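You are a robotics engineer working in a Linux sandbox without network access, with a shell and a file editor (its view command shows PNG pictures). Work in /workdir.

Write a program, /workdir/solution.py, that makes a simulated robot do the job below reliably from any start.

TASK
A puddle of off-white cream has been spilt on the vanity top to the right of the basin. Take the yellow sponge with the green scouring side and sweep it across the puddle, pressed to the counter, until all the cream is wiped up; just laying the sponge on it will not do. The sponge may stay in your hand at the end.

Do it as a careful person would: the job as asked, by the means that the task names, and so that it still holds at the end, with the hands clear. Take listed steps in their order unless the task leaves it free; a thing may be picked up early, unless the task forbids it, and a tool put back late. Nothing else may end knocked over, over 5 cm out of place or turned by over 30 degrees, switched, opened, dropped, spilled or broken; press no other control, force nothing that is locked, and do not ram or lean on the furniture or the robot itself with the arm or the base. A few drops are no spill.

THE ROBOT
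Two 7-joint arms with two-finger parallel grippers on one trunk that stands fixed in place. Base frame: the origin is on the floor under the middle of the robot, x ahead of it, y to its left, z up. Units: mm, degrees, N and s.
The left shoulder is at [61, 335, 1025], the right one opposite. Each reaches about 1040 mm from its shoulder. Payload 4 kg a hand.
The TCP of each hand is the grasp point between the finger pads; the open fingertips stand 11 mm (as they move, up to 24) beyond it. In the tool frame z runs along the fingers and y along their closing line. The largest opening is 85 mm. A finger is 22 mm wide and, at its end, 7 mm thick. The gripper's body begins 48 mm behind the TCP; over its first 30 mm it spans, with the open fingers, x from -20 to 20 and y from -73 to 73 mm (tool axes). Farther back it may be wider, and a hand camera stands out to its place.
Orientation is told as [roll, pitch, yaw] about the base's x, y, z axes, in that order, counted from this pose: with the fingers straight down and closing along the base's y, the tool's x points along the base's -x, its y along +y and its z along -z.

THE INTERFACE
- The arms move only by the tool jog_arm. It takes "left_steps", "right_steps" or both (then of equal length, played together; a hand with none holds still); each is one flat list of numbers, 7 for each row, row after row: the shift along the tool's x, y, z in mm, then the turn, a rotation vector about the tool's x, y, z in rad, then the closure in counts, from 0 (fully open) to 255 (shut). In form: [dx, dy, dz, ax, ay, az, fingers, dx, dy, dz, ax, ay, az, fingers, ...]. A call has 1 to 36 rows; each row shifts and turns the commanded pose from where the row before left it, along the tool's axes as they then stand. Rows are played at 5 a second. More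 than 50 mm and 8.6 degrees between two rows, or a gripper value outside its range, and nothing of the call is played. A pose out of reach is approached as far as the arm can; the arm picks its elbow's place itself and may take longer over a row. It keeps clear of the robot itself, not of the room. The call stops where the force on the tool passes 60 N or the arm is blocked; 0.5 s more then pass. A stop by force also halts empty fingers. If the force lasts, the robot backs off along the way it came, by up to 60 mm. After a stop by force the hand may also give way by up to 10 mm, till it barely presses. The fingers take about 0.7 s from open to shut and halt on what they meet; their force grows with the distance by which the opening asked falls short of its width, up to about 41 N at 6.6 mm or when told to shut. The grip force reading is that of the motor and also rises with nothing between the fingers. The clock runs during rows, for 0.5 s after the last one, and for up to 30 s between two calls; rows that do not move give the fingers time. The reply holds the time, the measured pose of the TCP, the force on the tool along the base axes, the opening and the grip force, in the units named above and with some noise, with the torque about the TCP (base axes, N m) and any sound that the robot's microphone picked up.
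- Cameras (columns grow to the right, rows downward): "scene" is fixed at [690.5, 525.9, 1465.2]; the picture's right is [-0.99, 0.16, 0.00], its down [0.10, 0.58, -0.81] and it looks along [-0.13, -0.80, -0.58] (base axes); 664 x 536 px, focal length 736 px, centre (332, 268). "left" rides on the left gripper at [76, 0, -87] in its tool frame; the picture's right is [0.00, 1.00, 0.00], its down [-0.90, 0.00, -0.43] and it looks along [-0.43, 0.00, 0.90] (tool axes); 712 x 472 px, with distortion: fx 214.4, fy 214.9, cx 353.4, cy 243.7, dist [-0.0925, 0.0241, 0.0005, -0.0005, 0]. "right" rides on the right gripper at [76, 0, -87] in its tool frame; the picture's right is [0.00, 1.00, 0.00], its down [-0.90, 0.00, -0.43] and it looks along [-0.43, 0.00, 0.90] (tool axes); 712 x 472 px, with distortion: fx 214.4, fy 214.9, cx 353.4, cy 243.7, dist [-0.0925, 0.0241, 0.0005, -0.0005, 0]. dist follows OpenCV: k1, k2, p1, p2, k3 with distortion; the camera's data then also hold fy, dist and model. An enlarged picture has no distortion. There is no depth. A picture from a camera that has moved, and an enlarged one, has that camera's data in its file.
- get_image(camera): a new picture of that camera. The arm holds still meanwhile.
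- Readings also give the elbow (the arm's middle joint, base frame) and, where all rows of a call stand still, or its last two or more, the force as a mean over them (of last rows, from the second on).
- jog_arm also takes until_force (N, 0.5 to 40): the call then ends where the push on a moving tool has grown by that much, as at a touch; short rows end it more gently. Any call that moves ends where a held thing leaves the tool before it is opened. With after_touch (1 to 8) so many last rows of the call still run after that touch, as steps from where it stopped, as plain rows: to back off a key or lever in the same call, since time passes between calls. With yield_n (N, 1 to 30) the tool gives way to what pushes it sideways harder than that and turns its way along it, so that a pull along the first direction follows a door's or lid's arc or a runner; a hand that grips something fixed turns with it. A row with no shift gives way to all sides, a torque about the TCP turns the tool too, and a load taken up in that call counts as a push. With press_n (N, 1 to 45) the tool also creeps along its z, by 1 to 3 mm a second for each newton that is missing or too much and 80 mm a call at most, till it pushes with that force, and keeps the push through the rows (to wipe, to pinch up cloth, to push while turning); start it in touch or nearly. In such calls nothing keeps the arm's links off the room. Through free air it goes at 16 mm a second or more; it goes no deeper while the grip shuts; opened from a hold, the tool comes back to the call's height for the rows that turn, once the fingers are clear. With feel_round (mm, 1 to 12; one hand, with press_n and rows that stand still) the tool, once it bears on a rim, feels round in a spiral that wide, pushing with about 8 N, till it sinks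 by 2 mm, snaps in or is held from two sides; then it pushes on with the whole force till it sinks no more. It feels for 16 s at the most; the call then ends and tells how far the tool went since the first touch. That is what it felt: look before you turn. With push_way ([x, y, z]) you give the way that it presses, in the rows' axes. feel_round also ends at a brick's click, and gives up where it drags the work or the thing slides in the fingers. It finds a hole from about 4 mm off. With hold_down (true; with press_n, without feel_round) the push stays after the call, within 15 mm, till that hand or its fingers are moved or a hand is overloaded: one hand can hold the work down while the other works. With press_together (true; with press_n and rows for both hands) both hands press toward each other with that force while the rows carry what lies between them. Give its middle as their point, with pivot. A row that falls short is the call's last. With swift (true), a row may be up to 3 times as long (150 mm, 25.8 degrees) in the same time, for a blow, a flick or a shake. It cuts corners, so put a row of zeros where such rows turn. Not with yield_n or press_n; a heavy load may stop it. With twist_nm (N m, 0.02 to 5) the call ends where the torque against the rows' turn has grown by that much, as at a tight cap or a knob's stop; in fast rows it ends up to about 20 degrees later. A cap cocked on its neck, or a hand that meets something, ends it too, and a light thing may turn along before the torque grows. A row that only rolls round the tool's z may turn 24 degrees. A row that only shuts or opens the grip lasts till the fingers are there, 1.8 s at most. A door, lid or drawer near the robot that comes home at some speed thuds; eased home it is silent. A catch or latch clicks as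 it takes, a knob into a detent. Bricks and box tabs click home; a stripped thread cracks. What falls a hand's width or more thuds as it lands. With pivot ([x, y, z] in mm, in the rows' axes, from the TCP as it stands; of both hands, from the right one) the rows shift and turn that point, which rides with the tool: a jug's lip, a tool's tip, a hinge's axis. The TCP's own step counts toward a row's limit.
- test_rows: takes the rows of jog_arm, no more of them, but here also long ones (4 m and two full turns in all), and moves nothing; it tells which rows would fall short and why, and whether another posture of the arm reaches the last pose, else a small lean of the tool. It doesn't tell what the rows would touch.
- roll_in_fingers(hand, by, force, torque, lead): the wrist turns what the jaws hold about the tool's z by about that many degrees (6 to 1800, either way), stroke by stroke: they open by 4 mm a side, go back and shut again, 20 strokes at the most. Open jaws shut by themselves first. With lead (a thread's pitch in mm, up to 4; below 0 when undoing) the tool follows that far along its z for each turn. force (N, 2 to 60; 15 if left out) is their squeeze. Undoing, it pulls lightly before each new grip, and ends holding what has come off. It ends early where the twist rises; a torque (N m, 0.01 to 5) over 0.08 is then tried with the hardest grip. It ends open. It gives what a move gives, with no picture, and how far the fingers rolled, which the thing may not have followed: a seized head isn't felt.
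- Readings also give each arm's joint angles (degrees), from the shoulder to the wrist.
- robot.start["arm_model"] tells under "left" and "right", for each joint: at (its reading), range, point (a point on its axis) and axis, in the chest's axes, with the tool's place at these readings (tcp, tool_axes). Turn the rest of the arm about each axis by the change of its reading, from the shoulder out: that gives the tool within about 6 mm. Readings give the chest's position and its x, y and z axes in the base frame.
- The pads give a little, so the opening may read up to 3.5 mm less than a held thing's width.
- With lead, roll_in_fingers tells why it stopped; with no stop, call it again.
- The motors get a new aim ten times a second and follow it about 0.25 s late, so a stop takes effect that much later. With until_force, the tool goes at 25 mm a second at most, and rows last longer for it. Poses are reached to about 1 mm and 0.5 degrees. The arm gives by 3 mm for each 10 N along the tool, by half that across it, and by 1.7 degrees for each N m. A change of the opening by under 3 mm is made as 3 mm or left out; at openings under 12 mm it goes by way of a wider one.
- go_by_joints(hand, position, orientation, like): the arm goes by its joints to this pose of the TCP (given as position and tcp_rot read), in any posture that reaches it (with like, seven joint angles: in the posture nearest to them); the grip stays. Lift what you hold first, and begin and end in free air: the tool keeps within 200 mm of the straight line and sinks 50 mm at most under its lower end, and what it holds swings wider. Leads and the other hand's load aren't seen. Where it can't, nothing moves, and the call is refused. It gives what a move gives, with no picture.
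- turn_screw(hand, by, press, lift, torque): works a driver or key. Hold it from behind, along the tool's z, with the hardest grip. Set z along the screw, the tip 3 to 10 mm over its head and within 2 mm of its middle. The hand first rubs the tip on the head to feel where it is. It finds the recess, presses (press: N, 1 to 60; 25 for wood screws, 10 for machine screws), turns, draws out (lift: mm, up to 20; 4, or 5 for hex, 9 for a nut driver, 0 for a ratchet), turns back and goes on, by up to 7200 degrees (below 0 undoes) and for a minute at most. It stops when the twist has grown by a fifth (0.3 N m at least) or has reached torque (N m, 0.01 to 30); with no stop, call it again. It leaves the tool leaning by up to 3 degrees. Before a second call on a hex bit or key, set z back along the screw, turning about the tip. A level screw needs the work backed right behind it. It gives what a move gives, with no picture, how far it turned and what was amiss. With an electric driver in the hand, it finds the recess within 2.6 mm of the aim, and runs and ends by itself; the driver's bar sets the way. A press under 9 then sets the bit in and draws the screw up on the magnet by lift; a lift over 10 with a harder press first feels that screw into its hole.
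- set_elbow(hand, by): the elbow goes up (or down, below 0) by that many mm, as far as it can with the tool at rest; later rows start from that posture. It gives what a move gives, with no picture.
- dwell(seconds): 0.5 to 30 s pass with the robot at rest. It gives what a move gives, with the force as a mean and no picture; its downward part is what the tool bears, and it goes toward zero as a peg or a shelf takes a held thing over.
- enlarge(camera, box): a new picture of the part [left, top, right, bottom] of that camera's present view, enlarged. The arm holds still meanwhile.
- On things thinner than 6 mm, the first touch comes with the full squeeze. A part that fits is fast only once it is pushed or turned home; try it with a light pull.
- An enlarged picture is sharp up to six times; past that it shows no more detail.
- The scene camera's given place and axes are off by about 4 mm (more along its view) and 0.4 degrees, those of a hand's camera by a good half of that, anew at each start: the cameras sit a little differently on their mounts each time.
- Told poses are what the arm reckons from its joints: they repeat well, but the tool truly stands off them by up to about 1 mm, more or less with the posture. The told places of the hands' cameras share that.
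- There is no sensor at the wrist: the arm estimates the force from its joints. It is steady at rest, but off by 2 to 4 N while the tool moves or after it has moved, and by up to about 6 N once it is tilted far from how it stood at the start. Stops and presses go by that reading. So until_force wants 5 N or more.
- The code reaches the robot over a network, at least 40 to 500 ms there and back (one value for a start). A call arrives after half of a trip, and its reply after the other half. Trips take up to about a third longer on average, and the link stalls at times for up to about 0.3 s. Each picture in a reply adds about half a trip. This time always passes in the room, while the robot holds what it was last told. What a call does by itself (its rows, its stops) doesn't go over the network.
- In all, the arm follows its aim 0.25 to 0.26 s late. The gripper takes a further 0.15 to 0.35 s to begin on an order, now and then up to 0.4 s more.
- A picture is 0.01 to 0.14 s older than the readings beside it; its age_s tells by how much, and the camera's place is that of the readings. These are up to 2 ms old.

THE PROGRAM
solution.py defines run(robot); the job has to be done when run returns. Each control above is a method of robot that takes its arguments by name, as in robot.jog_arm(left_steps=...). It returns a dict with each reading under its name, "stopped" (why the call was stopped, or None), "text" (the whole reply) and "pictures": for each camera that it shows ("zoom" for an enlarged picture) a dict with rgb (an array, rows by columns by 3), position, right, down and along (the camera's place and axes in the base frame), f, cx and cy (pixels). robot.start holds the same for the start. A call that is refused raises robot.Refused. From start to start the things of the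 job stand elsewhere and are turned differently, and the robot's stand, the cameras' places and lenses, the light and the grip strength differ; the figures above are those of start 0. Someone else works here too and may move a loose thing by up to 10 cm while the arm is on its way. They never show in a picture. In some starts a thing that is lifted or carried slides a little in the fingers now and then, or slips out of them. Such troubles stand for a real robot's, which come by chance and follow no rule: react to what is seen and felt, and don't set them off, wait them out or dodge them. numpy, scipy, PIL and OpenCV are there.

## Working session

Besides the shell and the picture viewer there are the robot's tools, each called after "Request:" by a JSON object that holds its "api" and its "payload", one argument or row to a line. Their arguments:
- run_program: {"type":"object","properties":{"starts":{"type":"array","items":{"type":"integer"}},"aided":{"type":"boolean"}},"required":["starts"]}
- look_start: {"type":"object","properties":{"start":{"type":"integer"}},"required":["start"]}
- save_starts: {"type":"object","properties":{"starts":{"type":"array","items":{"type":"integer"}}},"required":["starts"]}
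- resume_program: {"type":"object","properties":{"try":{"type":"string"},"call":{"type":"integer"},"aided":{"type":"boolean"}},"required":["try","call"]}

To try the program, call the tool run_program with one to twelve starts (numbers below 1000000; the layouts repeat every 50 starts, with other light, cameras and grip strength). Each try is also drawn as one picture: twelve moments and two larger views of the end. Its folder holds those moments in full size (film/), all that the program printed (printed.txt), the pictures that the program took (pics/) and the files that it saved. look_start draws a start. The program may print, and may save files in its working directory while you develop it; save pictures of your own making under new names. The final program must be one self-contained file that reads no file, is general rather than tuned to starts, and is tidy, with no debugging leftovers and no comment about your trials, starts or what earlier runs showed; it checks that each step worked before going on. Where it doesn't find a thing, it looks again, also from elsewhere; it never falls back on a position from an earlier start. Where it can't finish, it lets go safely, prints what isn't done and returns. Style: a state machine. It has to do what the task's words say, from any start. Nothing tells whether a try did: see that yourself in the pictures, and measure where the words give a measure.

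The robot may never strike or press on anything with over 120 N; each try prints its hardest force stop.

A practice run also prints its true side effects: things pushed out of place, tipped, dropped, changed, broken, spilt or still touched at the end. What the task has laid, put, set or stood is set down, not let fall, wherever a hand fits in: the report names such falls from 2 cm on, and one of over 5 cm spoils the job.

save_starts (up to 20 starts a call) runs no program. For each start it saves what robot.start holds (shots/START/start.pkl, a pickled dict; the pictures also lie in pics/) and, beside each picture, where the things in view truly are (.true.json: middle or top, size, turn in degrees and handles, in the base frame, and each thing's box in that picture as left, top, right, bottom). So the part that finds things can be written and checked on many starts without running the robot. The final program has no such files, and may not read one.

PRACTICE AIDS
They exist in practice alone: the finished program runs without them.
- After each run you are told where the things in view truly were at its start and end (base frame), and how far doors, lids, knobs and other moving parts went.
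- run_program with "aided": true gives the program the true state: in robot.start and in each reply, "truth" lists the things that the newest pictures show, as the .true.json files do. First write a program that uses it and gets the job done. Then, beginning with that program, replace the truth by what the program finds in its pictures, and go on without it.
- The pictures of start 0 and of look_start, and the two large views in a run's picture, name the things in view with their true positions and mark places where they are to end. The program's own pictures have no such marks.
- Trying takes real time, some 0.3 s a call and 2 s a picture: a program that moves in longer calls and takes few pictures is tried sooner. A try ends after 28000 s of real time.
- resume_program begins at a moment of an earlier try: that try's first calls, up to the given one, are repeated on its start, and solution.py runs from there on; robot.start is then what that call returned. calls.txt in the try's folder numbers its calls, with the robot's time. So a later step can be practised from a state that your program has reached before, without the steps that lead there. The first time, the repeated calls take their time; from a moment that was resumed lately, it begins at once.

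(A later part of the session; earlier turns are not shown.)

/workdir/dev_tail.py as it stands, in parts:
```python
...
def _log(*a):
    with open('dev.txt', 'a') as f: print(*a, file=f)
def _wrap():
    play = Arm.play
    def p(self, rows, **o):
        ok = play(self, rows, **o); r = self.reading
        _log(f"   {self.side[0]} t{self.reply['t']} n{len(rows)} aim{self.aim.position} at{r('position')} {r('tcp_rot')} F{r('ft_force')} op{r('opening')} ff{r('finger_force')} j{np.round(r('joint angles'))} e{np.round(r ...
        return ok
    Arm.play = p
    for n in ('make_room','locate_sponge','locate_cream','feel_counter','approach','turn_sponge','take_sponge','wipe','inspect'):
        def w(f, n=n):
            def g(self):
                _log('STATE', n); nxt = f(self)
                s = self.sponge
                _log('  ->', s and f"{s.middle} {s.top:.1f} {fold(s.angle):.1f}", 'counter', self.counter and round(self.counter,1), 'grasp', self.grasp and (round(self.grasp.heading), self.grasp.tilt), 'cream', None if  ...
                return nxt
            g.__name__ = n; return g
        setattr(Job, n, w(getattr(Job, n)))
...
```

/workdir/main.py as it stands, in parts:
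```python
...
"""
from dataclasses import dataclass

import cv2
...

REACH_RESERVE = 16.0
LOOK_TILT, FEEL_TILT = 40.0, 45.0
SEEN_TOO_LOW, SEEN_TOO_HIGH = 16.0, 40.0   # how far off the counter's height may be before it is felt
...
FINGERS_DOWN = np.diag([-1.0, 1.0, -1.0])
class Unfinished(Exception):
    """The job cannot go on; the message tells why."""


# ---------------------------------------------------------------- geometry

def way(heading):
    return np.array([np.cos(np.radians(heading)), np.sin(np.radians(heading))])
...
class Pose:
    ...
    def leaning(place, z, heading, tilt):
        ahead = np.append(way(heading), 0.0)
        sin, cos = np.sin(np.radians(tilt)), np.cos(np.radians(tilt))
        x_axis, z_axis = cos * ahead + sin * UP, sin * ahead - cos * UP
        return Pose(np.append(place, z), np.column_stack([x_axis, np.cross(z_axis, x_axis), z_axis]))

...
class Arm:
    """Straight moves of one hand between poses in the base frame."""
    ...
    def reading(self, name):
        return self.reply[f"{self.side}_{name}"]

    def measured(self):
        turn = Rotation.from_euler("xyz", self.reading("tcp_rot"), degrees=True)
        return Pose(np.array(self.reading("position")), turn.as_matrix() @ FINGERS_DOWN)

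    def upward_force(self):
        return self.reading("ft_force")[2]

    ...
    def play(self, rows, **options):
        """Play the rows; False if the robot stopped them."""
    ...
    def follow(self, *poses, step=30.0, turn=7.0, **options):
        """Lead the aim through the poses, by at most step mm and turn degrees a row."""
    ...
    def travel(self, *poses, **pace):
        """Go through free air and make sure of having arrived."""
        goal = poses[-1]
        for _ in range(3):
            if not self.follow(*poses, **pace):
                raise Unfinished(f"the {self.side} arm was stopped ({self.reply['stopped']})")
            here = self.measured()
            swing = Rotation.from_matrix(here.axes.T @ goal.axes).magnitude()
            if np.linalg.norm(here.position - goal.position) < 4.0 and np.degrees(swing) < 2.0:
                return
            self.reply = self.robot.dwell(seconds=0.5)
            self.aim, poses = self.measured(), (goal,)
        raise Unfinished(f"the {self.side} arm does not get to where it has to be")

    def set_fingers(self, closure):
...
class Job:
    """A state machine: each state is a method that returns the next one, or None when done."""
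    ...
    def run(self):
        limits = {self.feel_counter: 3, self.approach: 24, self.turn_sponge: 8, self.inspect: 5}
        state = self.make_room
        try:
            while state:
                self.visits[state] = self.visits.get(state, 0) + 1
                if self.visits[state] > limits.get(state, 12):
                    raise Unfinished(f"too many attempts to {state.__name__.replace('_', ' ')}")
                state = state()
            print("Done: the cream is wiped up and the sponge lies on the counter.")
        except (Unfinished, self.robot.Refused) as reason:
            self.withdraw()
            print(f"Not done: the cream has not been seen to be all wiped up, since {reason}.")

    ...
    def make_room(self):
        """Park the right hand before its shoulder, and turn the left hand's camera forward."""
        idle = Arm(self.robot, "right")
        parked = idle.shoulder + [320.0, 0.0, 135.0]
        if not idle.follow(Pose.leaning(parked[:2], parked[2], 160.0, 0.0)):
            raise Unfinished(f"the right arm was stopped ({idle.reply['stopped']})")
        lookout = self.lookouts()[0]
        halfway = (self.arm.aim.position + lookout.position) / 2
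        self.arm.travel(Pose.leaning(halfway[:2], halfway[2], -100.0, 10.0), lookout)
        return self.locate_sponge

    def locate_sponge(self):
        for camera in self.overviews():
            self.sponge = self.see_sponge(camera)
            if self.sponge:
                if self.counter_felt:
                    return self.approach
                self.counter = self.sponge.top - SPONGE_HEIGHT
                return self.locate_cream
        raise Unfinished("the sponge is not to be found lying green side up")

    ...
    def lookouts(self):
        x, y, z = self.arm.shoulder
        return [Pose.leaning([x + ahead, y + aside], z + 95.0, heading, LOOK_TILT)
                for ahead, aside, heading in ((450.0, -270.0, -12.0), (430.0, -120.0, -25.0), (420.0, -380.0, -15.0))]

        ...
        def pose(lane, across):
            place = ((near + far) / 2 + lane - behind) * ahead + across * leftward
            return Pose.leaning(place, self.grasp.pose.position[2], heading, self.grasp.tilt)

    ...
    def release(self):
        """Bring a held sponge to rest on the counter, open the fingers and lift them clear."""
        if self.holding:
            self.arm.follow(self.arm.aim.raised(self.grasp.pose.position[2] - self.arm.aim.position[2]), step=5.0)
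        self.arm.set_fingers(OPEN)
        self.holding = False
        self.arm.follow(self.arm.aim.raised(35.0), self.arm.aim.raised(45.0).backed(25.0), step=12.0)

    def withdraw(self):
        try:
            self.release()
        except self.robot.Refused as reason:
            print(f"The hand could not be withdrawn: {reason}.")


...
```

```bash
cd /workdir && cp main.py main_v4.py && python3 - <<'E'
s=open('main.py').read()
def rep(a,b):
    global s
    assert s.count(a)==1,a
    s=s.replace(a,b)
rep('''REACH_RESERVE = 16.0
''','''# Joint angles of the left arm at its first lookout that leave every joint room to work.
ROOMY_POSTURE = [40.0, 5.0, 0.0, 100.0, 28.0, 42.0, -45.0]

REACH_RESERVE = 16.0
''')
rep('''    """The job cannot go on; the message tells why."""
''','''    """The job cannot go on; the message tells why."""


class FellShort(Exception):
    """The arm does not get to a pose from the posture that it is in."""
''')
rep('''        raise Unfinished(f"the {self.side} arm does not get to where it has to be")
''','''        raise FellShort

    def go_by_joints(self, pose, posture):
        turn = Rotation.from_matrix(pose.axes @ FINGERS_DOWN).as_euler("xyz", degrees=True)
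        self.reply = self.robot.go_by_joints(hand=self.side, position=pose.position.tolist(),
                                             orientation=turn.tolist(), like=posture)
        self.aim = self.measured()
''')
rep('''        limits = {self.feel_counter: 3, self.approach: 24, self.turn_sponge: 8, self.inspect: 5}
''','''        limits = {self.take_posture: 4, self.feel_counter: 3, self.approach: 24, self.turn_sponge: 8, self.inspect: 5}
''')
rep('''                state = state()
''','''                try:
                    state = state()
                except FellShort:
                    state = self.retreat
''')
a=s.index('        """Park the right hand before');b=s.index('    def locate_sponge')
s=s[:a]+'''        """Park the right hand before its shoulder."""
        idle = Arm(self.robot, "right")
        parked = idle.shoulder + [320.0, 0.0, 135.0]
        if not idle.follow(Pose.leaning(parked[:2], parked[2], 160.0, 0.0)):
            raise Unfinished(f"the right arm was stopped ({idle.reply['stopped']})")
        return self.take_posture

    def take_posture(self):
        """Bring the left hand to the first lookout with its camera on top, whatever posture the arm is in."""
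        lookout = self.lookouts()[0]
        self.arm.go_by_joints(lookout, ROOMY_POSTURE)
        self.arm.travel(lookout)
        return self.locate_sponge

    def retreat(self):
        """Draw the hand back from the counter, to where the arm is free to change its posture."""
        self.release()
        self.arm.follow(Pose(self.lookouts()[0].position, self.arm.aim.axes))
        return self.take_posture

'''+s[b:]
open('main.py','w').write(s)
t=open('dev_tail.py').read()
t=t.replace("('make_room',","('make_room','take_posture','retreat',")
t=t.replace("    Arm.play = p\n","""    Arm.play = p
    gj = Arm.go_by_joints
    def g(self, *a):
        gj(self, *a); r = self.reading
        _log(f"   J t{self.reply['t']} at{r('position')} {r('tcp_rot')} F{r('ft_force')} op{r('opening')} j{np.round(r('joint angles'))}", self.reply['stopped'] or '', [l for l in self.reply['text'].split('\\n') if not l.startswith(('left_','right_','t:','chest'))])
    Arm.go_by_joints = g
""")
open('dev_tail.py','w').write(t)
E
cat > dev_stop.py <<'E'

def locate_sponge(self): raise Unfinished('dev stop')
Job.locate_sponge = locate_sponge
Job.withdraw = lambda self: None
E
cat main.py dev_tail.py dev_stop.py > solution.py; python3 -c "import solution"; cat summ.py
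```

```text
import sys,glob,re,os
for d in sorted(glob.glob(f'runs/{sys.argv[1]}_start*'),key=lambda d:(d.split('_')[0],int(d.split('start')[1]))):
    t=open(d+'/dev.txt').read().split('\n')
    ab={'make_room':'','locate_sponge':'S','locate_cream':'C','feel_counter':'F','approach':'a','turn_sponge':'T','take_sponge':'G','wipe':'W','inspect':'I'}
    st=[l[6:] for l in t if l.startswith('STATE')]
    g=[t[i-1][5:t[i-1].index('cream')] for i,l in enumerate(t) if l=='STATE take_sponge']
    zs=[];ff=[];ez=[];cur=None;j3=[]
    for l in t:
        if l.startswith('STATE'):cur=l[6:]
        m=re.search(r'at\[[^,]+,[^,]+, ([\d.]+)\].*ff([\d.-]+) j\[(.*?)\] e\[(.*?)\]',l)
        if m and l.startswith('   l'):
            ez.append(float(m.group(4).split()[2]));j3.append(float(m.group(3).split()[2]))
            if cur=='wipe':
                zs.append(float(m.group(1)))
                if float(m.group(2))>1: ff.append(float(m.group(2)))
    odd=[l[-110:] for l in t if re.search(r"\['|stopped",l) and 'row' in l and 'grown' not in l and 'the force' not in l] + [l[l.index("['"):][:100] for l in t if "['" in l]
    print(d[5:],''.join(ab.get(s,'<'+s+'>') for s in st),'minz',min(zs,default=0),'ff',min(ff,default=0),'elbow',min(ez),'j3',min(j3),max(j3),g,odd[:3] or '')
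```

Request:
{"api": "run_program", "payload": {
  "starts": [37,362,412,312,424,0,381]
}}

```text
start 37: the program ran to its end; ended at 12 s after 3 calls; force stops 0; side effects: sponge was laid on the spill, not wiped over it; picture: runs/026_start37/film.png
truly, at the start (base frame, mm): sponge middle [710.0, 10.0, 896.0]; makeup mirror head middle [788.0, -258.0, 1173.0], turned to 37.0 degrees (shut -20.0, open 200.0); night light switch middle [634.0, -461.0, 1178.0], slid to 0.0 (shut 0.0, open 10.0); mirror cord middle [691.0, -317.0, 887.0]; mirror light knob middle [759.0, -215.0, 918.0], turned to 0.0 degrees (shut 0.0, open 90.0); night light middle [629.0, -482.0, 1218.0], turned 180.0 degrees; makeup mirror middle [788.0, -258.0, 1030.0], turned -146.0 degrees; tissue box middle [716.0, -430.0, 936.0], turned -90.0 degrees
truly, at the end (base frame, mm): sponge middle [710.0, 10.0, 896.0]; night light switch middle [634.0, -461.0, 1178.0], slid to 0.0 (shut 0.0, open 10.0); night light middle [629.0, -482.0, 1218.0], turned 180.0 degrees; mirror cord middle [691.0, -317.0, 887.0]; paper towel roll middle [885.0, -100.0, 1021.0], turned 110.0 degrees; tissue box middle [716.0, -430.0, 936.0], turned -90.0 degrees; makeup mirror head middle [788.0, -258.0, 1173.0], turned to 37.0 degrees (shut -20.0, open 200.0); mirror light knob middle [759.0, -215.0, 918.0], turned to 0.0 degrees (shut 0.0, open 90.0)
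truly, parts that move: makeup mirror head turns from -20 (shut) to 200 (open) degrees: 37 at the start, 37 to 37 on the way, 37 at the end; night light switch slides from 0 (shut) to 10 (open) mm: 0 at the start, 0 to 0 on the way, 0 at the end; mirror light knob turns from 0 (shut) to 90 (open) degrees: 0 at the start, 0 to 0 on the way, 0 at the end
Not done: the cream has not been seen to be all wiped up, since dev stop.

start 362: the program ran to its end; ended at 14 s after 3 calls; force stops 0; side effects: sponge was laid on the spill, not wiped over it; picture: runs/026_start362/film.png
truly, at the start (base frame, mm): sponge middle [624.0, 238.0, 896.0]; makeup mirror head middle [738.0, -258.0, 1173.0], turned to 37.0 degrees (shut -20.0, open 200.0); mirror light knob middle [709.0, -215.0, 918.0], turned to 0.0 degrees (shut 0.0, open 90.0)
truly, at the end (base frame, mm): sponge middle [624.0, 238.0, 896.0]; makeup mirror head middle [738.0, -258.0, 1173.0], turned to 37.0 degrees (shut -20.0, open 200.0); paper towel roll middle [835.0, -100.0, 1021.0], turned 110.0 degrees; tissue box middle [666.0, -430.0, 936.0], turned -90.0 degrees; mirror cord middle [641.0, -317.0, 887.0]; mirror light knob middle [709.0, -215.0, 918.0], turned to 0.0 degrees (shut 0.0, open 90.0); pink lotion spray button middle [888.0, -14.0, 1006.0], slid to -0.0 (shut 0.0, open 5.0); pink lotion cap middle [888.0, -14.0, 998.0], turned -96.0 degrees; pink lotion bottle middle [888.0, -14.0, 937.0], turned -96.0 degrees; black body mist cap middle [943.0, 40.0, 1062.0], turned -102.0 degrees; black body mist spray button middle [943.0, 40.0, 1068.0], slid to -0.0 (shut 0.0, open 5.0); makeup mirror middle [738.0, -258.0, 1030.0], turned -146.0 degrees
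truly, parts that move: makeup mirror head turns from -20 (shut) to 200 (open) degrees: 37 at the start, 37 to 37 on the way, 37 at the end; mirror light knob turns from 0 (shut) to 90 (open) degrees: 0 at the start, 0 to 0 on the way, 0 at the end; pink lotion spray button slides from 0 (shut) to 5 (open) mm: -0 at the start, -0 to -0 on the way, -0 at the end; black body mist spray button slides from 0 (shut) to 5 (open) mm: -0 at the start, -0 to -0 on the way, -0 at the end
Not done: the cream has not been seen to be all wiped up, since dev stop.

start 412: the program ran to its end; ended at 15 s after 3 calls; force stops 0; side effects: sponge was laid on the spill, not wiped over it; picture: runs/026_start412/film.png
truly, at the start (base frame, mm): sponge middle [624.0, 238.0, 896.0]; mirror light knob middle [709.0, -215.0, 918.0], turned to 0.0 degrees (shut 0.0, open 90.0); mirror cord middle [641.0, -317.0, 887.0]; makeup mirror head middle [738.0, -258.0, 1173.0], turned to 37.0 degrees (shut -20.0, open 200.0)
truly, at the end (base frame, mm): sponge middle [624.0, 238.0, 896.0]; makeup mirror head middle [738.0, -258.0, 1173.0], turned to 37.0 degrees (shut -20.0, open 200.0); paper towel roll middle [835.0, -100.0, 1021.0], turned 110.0 degrees; tissue box middle [666.0, -430.0, 936.0], turned -90.0 degrees; mirror cord middle [641.0, -317.0, 887.0]; mirror light knob middle [709.0, -215.0, 918.0], turned to 0.0 degrees (shut 0.0, open 90.0); pink lotion spray button middle [888.0, -14.0, 1006.0], slid to -0.0 (shut 0.0, open 5.0); pink lotion cap middle [888.0, -14.0, 998.0], turned -96.0 degrees; pink lotion bottle middle [888.0, -14.0, 937.0], turned -96.0 degrees; black body mist cap middle [943.0, 40.0, 1062.0], turned -102.0 degrees; black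 body mist spray button middle [943.0, 40.0, 1068.0], slid to -0.0 (shut 0.0, open 5.0); makeup mirror middle [738.0, -258.0, 1030.0], turned -146.0 degrees
truly, parts that move: mirror light knob turns from 0 (shut) to 90 (open) degrees: 0 at the start, 0 to 0 on the way, 0 at the end; makeup mirror head turns from -20 (shut) to 200 (open) degrees: 37 at the start, 37 to 37 on the way, 37 at the end; pink lotion spray button slides from 0 (shut) to 5 (open) mm: -0 at the start, -0 to -0 on the way, -0 at the end; black body mist spray button slides from 0 (shut) to 5 (open) mm: -0 at the start, -0 to -0 on the way, -0 at the end
Not done: the cream has not been seen to be all wiped up, since dev stop.

start 312: the program ran to its end; ended at 15 s after 3 calls; force stops 0; side effects: sponge was laid on the spill, not wiped over it; picture: runs/026_start312/film.png
truly, at the start (base frame, mm): sponge middle [624.0, 238.0, 896.0]; mirror light knob middle [709.0, -215.0, 918.0], turned to 0.0 degrees (shut 0.0, open 90.0); makeup mirror head middle [738.0, -258.0, 1173.0], turned to 37.0 degrees (shut -20.0, open 200.0); mirror cord middle [641.0, -317.0, 887.0]
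truly, at the end (base frame, mm): sponge middle [624.0, 238.0, 896.0]; makeup mirror head middle [738.0, -258.0, 1173.0], turned to 37.0 degrees (shut -20.0, open 200.0); tissue box middle [666.0, -430.0, 936.0], turned -90.0 degrees; mirror cord middle [641.0, -317.0, 887.0]; paper towel roll middle [835.0, -100.0, 1021.0], turned 110.0 degrees; mirror light knob middle [709.0, -215.0, 918.0], turned to 0.0 degrees (shut 0.0, open 90.0); makeup mirror middle [738.0, -258.0, 1030.0], turned -146.0 degrees; pink lotion bottle middle [888.0, -14.0, 937.0], turned -96.0 degrees; black body mist cap middle [943.0, 40.0, 1062.0], turned -102.0 degrees; black body mist spray button middle [943.0, 40.0, 1068.0], slid to -0.0 (shut 0.0, open 5.0)
truly, parts that move: mirror light knob turns from 0 (shut) to 90 (open) degrees: 0 at the start, 0 to 0 on the way, 0 at the end; makeup mirror head turns from -20 (shut) to 200 (open) degrees: 37 at the start, 37 to 37 on the way, 37 at the end; black body mist spray button slides from 0 (shut) to 5 (open) mm: -0 at the start, -0 to -0 on the way, -0 at the end
Not done: the cream has not been seen to be all wiped up, since dev stop.

start 424: the program ran to its end; ended at 14 s after 3 calls; force stops 0; side effects: sponge was laid on the spill, not wiped over it; picture: runs/026_start424/film.png
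truly, at the start (base frame, mm): sponge middle [696.0, -2.0, 896.0]; makeup mirror head middle [788.0, -308.0, 1173.0], turned to 37.0 degrees (shut -20.0, open 200.0); mirror light knob middle [759.0, -265.0, 918.0], turned to 0.0 degrees (shut 0.0, open 90.0); mirror cord middle [691.0, -367.0, 887.0]; makeup mirror middle [788.0, -308.0, 1030.0], turned -146.0 degrees
truly, at the end (base frame, mm): sponge middle [696.0, -2.0, 896.0]; makeup mirror head middle [788.0, -308.0, 1173.0], turned to 37.0 degrees (shut -20.0, open 200.0); mirror cord middle [691.0, -367.0, 887.0]; tissue box middle [716.0, -480.0, 936.0], turned -90.0 degrees; paper towel roll middle [885.0, -150.0, 1021.0], turned 110.0 degrees
truly, parts that move: makeup mirror head turns from -20 (shut) to 200 (open) degrees: 37 at the start, 37 to 37 on the way, 37 at the end; mirror light knob turns from 0 (shut) to 90 (open) degrees: 0 at the start, 0 to 0 on the way, 0 at the end
Not done: the cream has not been seen to be all wiped up, since dev stop.

start 0: the program ran to its end; ended at 13 s after 3 calls; force stops 0; side effects: sponge was laid on the spill, not wiped over it; picture: runs/026_start0/film.png
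truly, at the start (base frame, mm): sponge middle [751.0, -101.0, 896.0]; makeup mirror head middle [788.0, -358.0, 1173.0], turned to 37.0 degrees (shut -20.0, open 200.0); mirror light knob middle [759.0, -315.0, 918.0], turned to 0.0 degrees (shut 0.0, open 90.0); mirror cord middle [691.0, -417.0, 887.0]; makeup mirror middle [788.0, -358.0, 1030.0], turned -146.0 degrees
truly, at the end (base frame, mm): sponge middle [751.0, -101.0, 896.0]; makeup mirror head middle [788.0, -358.0, 1173.0], turned to 37.0 degrees (shut -20.0, open 200.0); mirror cord middle [691.0, -417.0, 887.0]
truly, parts that move: makeup mirror head turns from -20 (shut) to 200 (open) degrees: 37 at the start, 37 to 37 on the way, 37 at the end; mirror light knob turns from 0 (shut) to 90 (open) degrees: 0 at the start, 0 to 0 on the way, 0 at the end
Not done: the cream has not been seen to be all wiped up, since dev stop.

start 381: the program ran to its end; ended at 13 s after 3 calls; force stops 0; side effects: sponge was laid on the spill, not wiped over it; picture: runs/026_start381/film.png
truly, at the start (base frame, mm): sponge middle [620.0, -112.0, 896.0]; makeup mirror head middle [738.0, -358.0, 1173.0], turned to 37.0 degrees (shut -20.0, open 200.0); night light switch middle [584.0, -561.0, 1178.0], slid to 0.0 (shut 0.0, open 10.0); night light middle [579.0, -582.0, 1218.0], turned 180.0 degrees; mirror light knob middle [709.0, -315.0, 918.0], turned to 0.0 degrees (shut 0.0, open 90.0); mirror cord middle [641.0, -417.0, 887.0]; makeup mirror middle [738.0, -358.0, 1030.0], turned -146.0 degrees
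truly, at the end (base frame, mm): sponge middle [620.0, -112.0, 896.0]; makeup mirror head middle [738.0, -358.0, 1173.0], turned to 37.0 degrees (shut -20.0, open 200.0); mirror cord middle [641.0, -417.0, 887.0]; mirror light knob middle [709.0, -315.0, 918.0], turned to 0.0 degrees (shut 0.0, open 90.0); tissue box middle [666.0, -530.0, 936.0], turned -90.0 degrees; makeup mirror middle [738.0, -358.0, 1030.0], turned -146.0 degrees; paper towel roll middle [835.0, -200.0, 1021.0], turned 110.0 degrees; pink lotion spray button middle [888.0, -114.0, 1006.0], slid to -0.0 (shut 0.0, open 5.0); pink lotion cap middle [888.0, -114.0, 998.0], turned -96.0 degrees
truly, parts that move: makeup mirror head turns from -20 (shut) to 200 (open) degrees: 37 at the start, 37 to 37 on the way, 37 at the end; night light switch slides from 0 (shut) to 10 (open) mm: 0 at the start, 0 to 0 on the way, 0 at the end; mirror light knob turns from 0 (shut) to 90 (open) degrees: 0 at the start, 0 to 0 on the way, 0 at the end; pink lotion spray button slides from 0 (shut) to 5 (open) mm: -0 at the start, -0 to -0 on the way, -0 at the end
Not done: the cream has not been seen to be all wiped up, since dev stop.
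```

```bash
cd /workdir && for d in runs/018_start*; do echo $d; grep '^   ' $d/dev.txt | cut -c1-420; done
```

```text
runs/018_start*grep: runs/018_start*/dev.txt: No such file or directory
```

```bash
cd /workdir && for d in runs/026_start*; do echo $d; grep '^   ' $d/dev.txt | cut -c1-420; done
```

```text
runs/026_start0
   r t1.6 n5 aim[ 376.9 -334.6 1159.8] at[376.8, -334.8, 1159.5] [0.2, 0.2, -20.0] F[0.2, 0.9, -1.0] op85.1 ff0.0 j[-63.   5. -67.  84.   4.  94. 157.] e[  65. -361. 1445.]  
   J t11.8 at[511.1, 65.1, 1120.0] [-0.1, 39.8, 167.6] F[-1.5, 1.8, 1.2] op85.1 j[ 37.   5.  -4. 100.  28.  42. -44.]  []
   l t12.6 n1 aim[ 511.    65.2 1119.8] at[511.0, 64.8, 1120.1] [-0.2, 40.3, 168.1] F[-1.5, 1.9, 1.4] op85.1 ff0.1 j[ 38.   5.  -4. 101.  30.  41. -46.] e[  93.  311. 1444.]  
runs/026_start312
   r t3.0 n11 aim[ 383.6 -333.9 1159.8] at[383.1, -334.2, 1160.2] [-0.1, 0.1, -20.1] F[-0.7, 0.7, 0.6] op85.1 ff0.1 j[ 15.   1.  16.  84.  -0.  95. 161.] e[  71. -333. 1445.]  
   J t13.4 at[504.7, 61.8, 1119.1] [-0.4, 39.9, 167.7] F[-0.1, -0.4, -0.4] op85.1 j[ 38.   5.  -4. 101.  30.  42. -47.]  []
   l t14.4 n1 aim[ 505.    61.8 1119.8] at[504.8, 61.9, 1120.8] [0.1, 40.3, 168.0] F[0.5, 1.4, 0.5] op85.1 ff0.1 j[ 38.   5.  -4. 101.  30.  42. -47.] e[  91.  313. 1444.]  
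runs/026_start362
   r t2.7 n10 aim[ 383.3 -334.4 1159.6] at[382.6, -334.7, 1159.8] [0.0, 0.0, -20.0] F[0.7, -1.7, -0.3] op85.3 ff0.1 j[ 13.   1.  15.  85.  -0.  94. 162.] e[  69. -334. 1445.]  
   J t13.6 at[515.1, 58.3, 1119.6] [-0.2, 39.9, 167.9] F[-2.2, 0.9, -2.0] op85.3 j[ 43.   6.   2. 100.  28.  42. -45.]  []
   l t14.3 n1 aim[ 515.3   58.5 1119.6] at[515.1, 58.4, 1119.6] [-0.2, 39.9, 167.9] F[-2.0, 1.0, -1.8] op85.3 ff0.2 j[ 43.   6.   2. 100.  28.  42. -45.] e[  97.  303. 1443.]  
runs/026_start37
   r t2.0 n7 aim[ 380.3 -335.4 1159.9] at[379.7, -335.9, 1160.4] [0.0, -0.1, -20.0] F[0.7, 2.0, -0.1] op85.1 ff0.1 j[-21.   2. -20.  84.   0.  94. 161.] e[  66. -338. 1445.]  
   J t11.6 at[514.3, 57.2, 1119.3] [0.2, 40.0, 168.0] F[-1.5, 0.8, 2.7] op85.1 j[ 42.   6.   0. 100.  28.  41. -45.]  []
   l t12.4 n1 aim[ 514.5   56.8 1119.9] at[514.6, 56.6, 1120.4] [-0.2, 40.0, 168.1] F[-1.2, 0.7, 2.2] op85.1 ff0.1 j[ 42.   6.   0.  99.  29.  42. -46.] e[  98.  303. 1443.]  
runs/026_start381
   r t1.6 n4 aim[ 384.  -326.4 1159.7] at[384.3, -326.4, 1159.1] [0.0, 0.1, -19.9] F[0.4, 0.6, 0.3] op85.2 ff0.0 j[102. -17.  80.  86.  17.  97. 140.] e[  94. -441. 1429.]  
   J t12.2 at[510.6, 66.0, 1119.7] [-0.1, 39.8, 168.0] F[1.6, -1.8, -0.8] op85.2 j[ 38.   5.  -4. 101.  28.  42. -45.]  []
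   l t13.1 n1 aim[ 510.7   65.3 1119.7] at[510.7, 64.5, 1119.8] [0.0, 40.3, 168.0] F[1.4, -1.2, 0.1] op85.2 ff0.2 j[ 38.   5.  -4. 101.  29.  41. -46.] e[  93.  311. 1444.]  
runs/026_start412
   r t3.1 n11 aim[ 383.3 -334.4 1159.8] at[383.1, -334.5, 1160.6] [0.3, 0.1, -20.1] F[1.1, 1.2, -1.2] op85.3 ff0.0 j[  8.   1.  10.  84.  -0.  94. 162.] e[  70. -334. 1445.]  
   J t13.3 at[514.8, 57.1, 1119.7] [-0.3, 40.1, 167.6] F[-1.2, 2.5, -1.3] op85.3 j[ 42.   6.   0. 100.  29.  42. -46.]  []
   l t14.5 n1 aim[ 514.4   56.7 1119.8] at[514.2, 56.2, 1120.3] [0.0, 39.7, 168.3] F[-0.6, 2.3, -2.4] op85.3 ff0.1 j[ 42.   6.   0.  99.  28.  42. -46.] e[  99.  303. 1443.]  
runs/026_start424
   r t2.1 n7 aim[ 379.6 -335.3 1159.9] at[379.4, -335.4, 1159.5] [0.3, -0.1, -19.9] F[-0.6, 0.6, -0.9] op85.1 ff0.0 j[-26.   2. -25.  84.   0.  94. 161.] e[  65. -339. 1445.]  
   J t12.3 at[506.4, 63.9, 1119.9] [0.1, 40.1, 167.9] F[0.7, 2.1, 2.6] op85.1 j[ 38.   5.  -4. 101.  29.  41. -46.]  []
   l t13.4 n1 aim[ 506.4   64.2 1119.9] at[506.4, 64.9, 1119.8] [0.1, 40.1, 168.4] F[0.1, 0.7, 2.2] op85.1 ff0.0 j[ 38.   5.  -4. 101.  30.  42. -47.] e[  91.  312. 1444.]  
```

View /workdir/runs/026_start412/film.png

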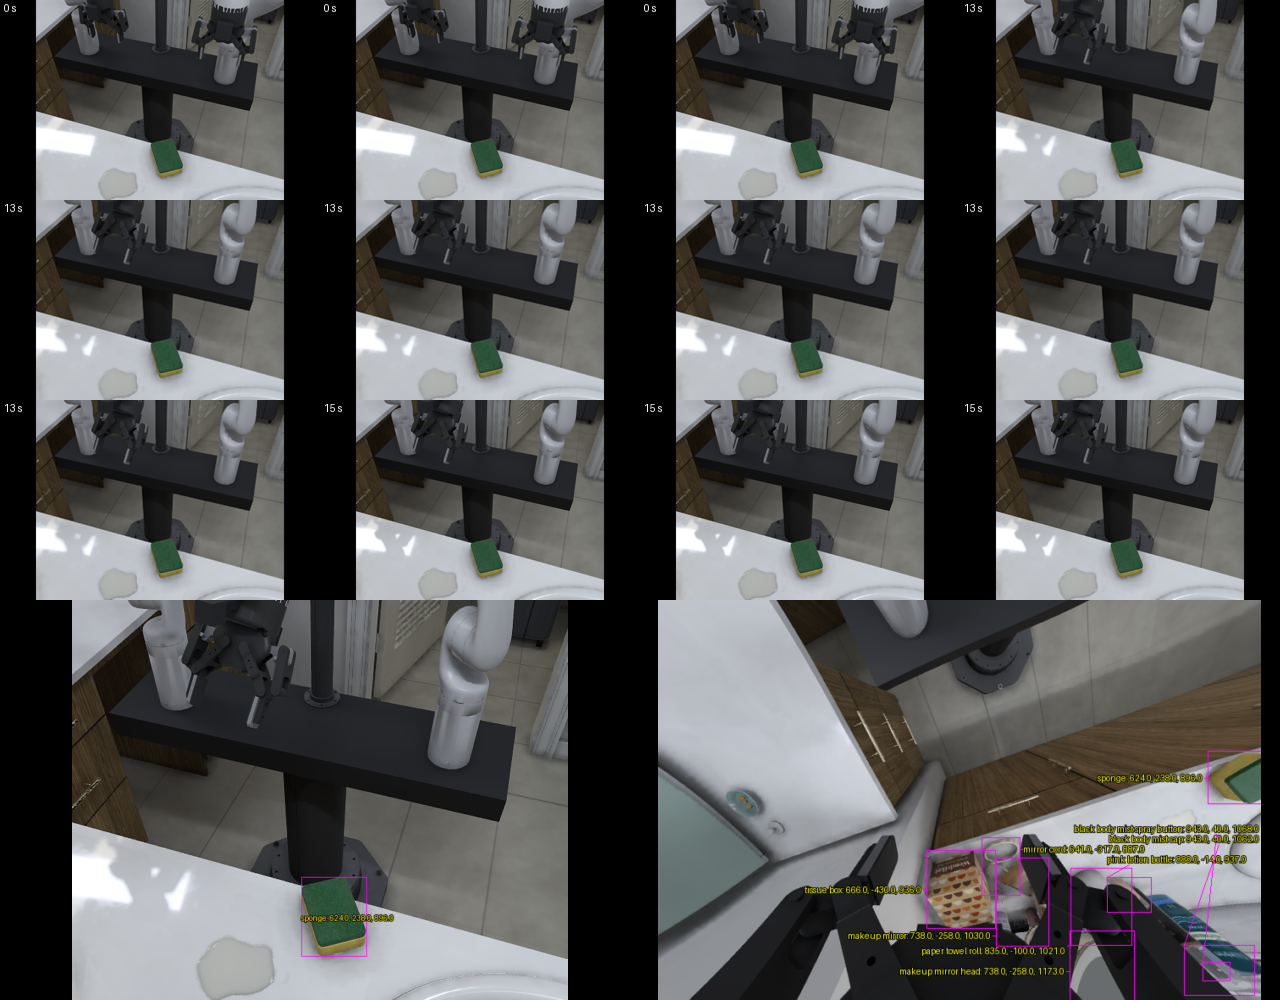

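```bash
cd /workdir && python3 - <<'E'
import glob,re,numpy as np
np.set_printoptions(precision=1,suppress=True,linewidth=200)
J=[];dev={};msgs=0
for f in sorted(glob.glob('runs/0*_start*/dev.txt')):
    n=int(f[5:8])
    if n<9 or n==17: continue
    st=None;jj=[]
    for l in open(f):
        if l.startswith('STATE'): st=l.split()[1]
        m=re.match(r'   l .*aim\[(.*?)\] at\[(.*?)\].* j\[(.*?)\]',l)
        if m:
            a=np.array(m[1].split(),float);b=np.array(m[2].split(','),float);j=np.array(m[3].split(),float)
            if st!='make_room': jj.append(j)
            dev.setdefault(st,[]).append([np.linalg.norm((a-b)[:2]),abs(a-b)[2]])
            if 'out of reach' in l: print(f,st,l[l.index("['"):][:160])
    if jj:
        jj=np.array(jj);J.append(jj)
        if (np.array([175,126,175,145,175,117,175])-np.abs(jj).max(0)).min()<30: print(f,jj.min(0),jj.max(0))
J=np.vstack(J);print(J.min(0),J.max(0))
for k,v in dev.items(): print(k,np.max(v,0))
E
```

```text
runs/011_start523/dev.txt [ -39.    6.  -84.   70.   10.  -42. -161.] [ 72.  73.  66. 110. 132.  59.  50.]
runs/013_start13/dev.txt [ -31.   29.  -78.   69. -124.  -48.  -17.] [ 54.  64.  47. 100.  14.  25. 176.]
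[ -39.    5.  -84.   23. -124.  -48. -161.] [ 84.  79.  79. 110. 132.  84. 176.]
make_room [1.1 0.8]
locate_cream [1.6 1.1]
feel_counter [1.8 1.7]
approach [2.2 2.2]
turn_sponge [2.1 4.7]
take_sponge [2.3 5.4]
wipe [11.6 15.5]
inspect [3.2 1.7]
locate_sponge [2.1 1.2]
take_posture [0.8 1. ]
```

```bash
cd /workdir && python3 - <<'E'
s=open('main.py').read()
def rep(a,b):
    global s
    assert s.count(a)==1,a
    s=s.replace(a,b)
rep("from dataclasses import dataclass\n","from contextlib import suppress\nfrom dataclasses import dataclass\n")
rep("class FellShort(Exception):","class FellShort(Unfinished):")
rep('''    def upward_force(self):
''','''    def is_at(self, pose):
        here = self.measured()
        swing = Rotation.from_matrix(here.axes.T @ pose.axes).magnitude()
        return np.linalg.norm(here.position - pose.position) < 4.0 and np.degrees(swing) < 2.0

    def upward_force(self):
''')
rep('''                self.aim = self.measured()
                return False
        return True
''','''                self.aim = self.measured()
                return False
            if "out of reach" in self.reply["text"] and not self.is_at(self.aim):
                self.aim = self.measured()
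                raise FellShort(f"the {self.side} arm came to the end of its reach")
        return True
''')
rep('''            here = self.measured()
            swing = Rotation.from_matrix(here.axes.T @ goal.axes).magnitude()
            if np.linalg.norm(here.position - goal.position) < 4.0 and np.degrees(swing) < 2.0:
                return
''','''            if self.is_at(goal):
                return
''')
rep("        raise FellShort\n",'        raise FellShort(f"the {self.side} arm does not get to where it has to be")\n')
rep('''        self.arm.go_by_joints(lookout, ROOMY_POSTURE)
        self.arm.travel(lookout)
''','''        try:
            self.arm.go_by_joints(lookout, ROOMY_POSTURE)
        except self.robot.Refused:
            # Jog instead, through a heading that makes the wrist roll toward the middle of its range.
            self.arm.follow(Pose.leaning(lookout.position[:2], lookout.position[2], -100.0, 10.0))
        self.arm.travel(lookout)
''')
rep('''        self.release()
        self.arm.follow(Pose(self.lookouts()[0].position, self.arm.aim.axes))
''','''        self.release()
        with suppress(FellShort):
            self.arm.follow(Pose(self.lookouts()[0].position, self.arm.aim.axes))
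''')
rep('''        except self.robot.Refused as reason:
            print(f"The hand''','''        except (Unfinished, self.robot.Refused) as reason:
            print(f"The hand''')
open('main.py','w').write(s)
t=open('summ.py').read()
t=t.replace("'make_room':'',","'make_room':'','take_posture':'P','retreat':'R',")
open('summ.py','w').write(t)
t=open('dev_tail.py').read()
t=t.replace("        ok = play(self, rows, **o); r = self.reading\n","""        try: ok = play(self, rows, **o)
        except FellShort:
            _log('   FELLSHORT', self.reading('joint angles'), [l for l in self.reply['text'].split('\\n') if 'reach' in l]); raise
        r = self.reading
""")
open('dev_tail.py','w').write(t)
E
cat > dev_post.py <<'E'

# dev: posture faults
_r0 = Job.run
def _r1(self):
    j = self.robot.start['left_joint angles']; rj = self.robot.start['right_joint angles']
    gj = self.arm.go_by_joints
    if rj[6] < 0:   # wound wrist
        gj(Pose(np.array([319., 565., 1169.]), FINGERS_DOWN), [-19, 5, 27, 79, -2, 96, -135.]); print('wound', self.arm.reading('joint angles'))
    elif 125.5 < j[0] < 126.5 or 10 < j[0] < 11.5:   # refuse the first joint move
        n = []
        def g(*a):
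            n.append(1)
            if len(n) == 1: print('refused'); raise self.robot.Refused('dev')
            gj(*a)
        self.arm.go_by_joints = g
    elif -5 < j[0] < -3:   # fall short in the second stroke
        pr = self.press; n = []
        def p(*a):
            n.append(1); d = pr(*a)
            if len(n) == 2: print('short in wipe'); self.arm.aim = self.arm.measured(); raise FellShort('dev')
            return d
        self.press = p
    _r0(self)
Job.run = _r1
E
cat main.py dev_tail.py dev_post.py > solution.py; python3 -c "import solution"; awk 'length>120' main.py
```

```text
(no output)
```

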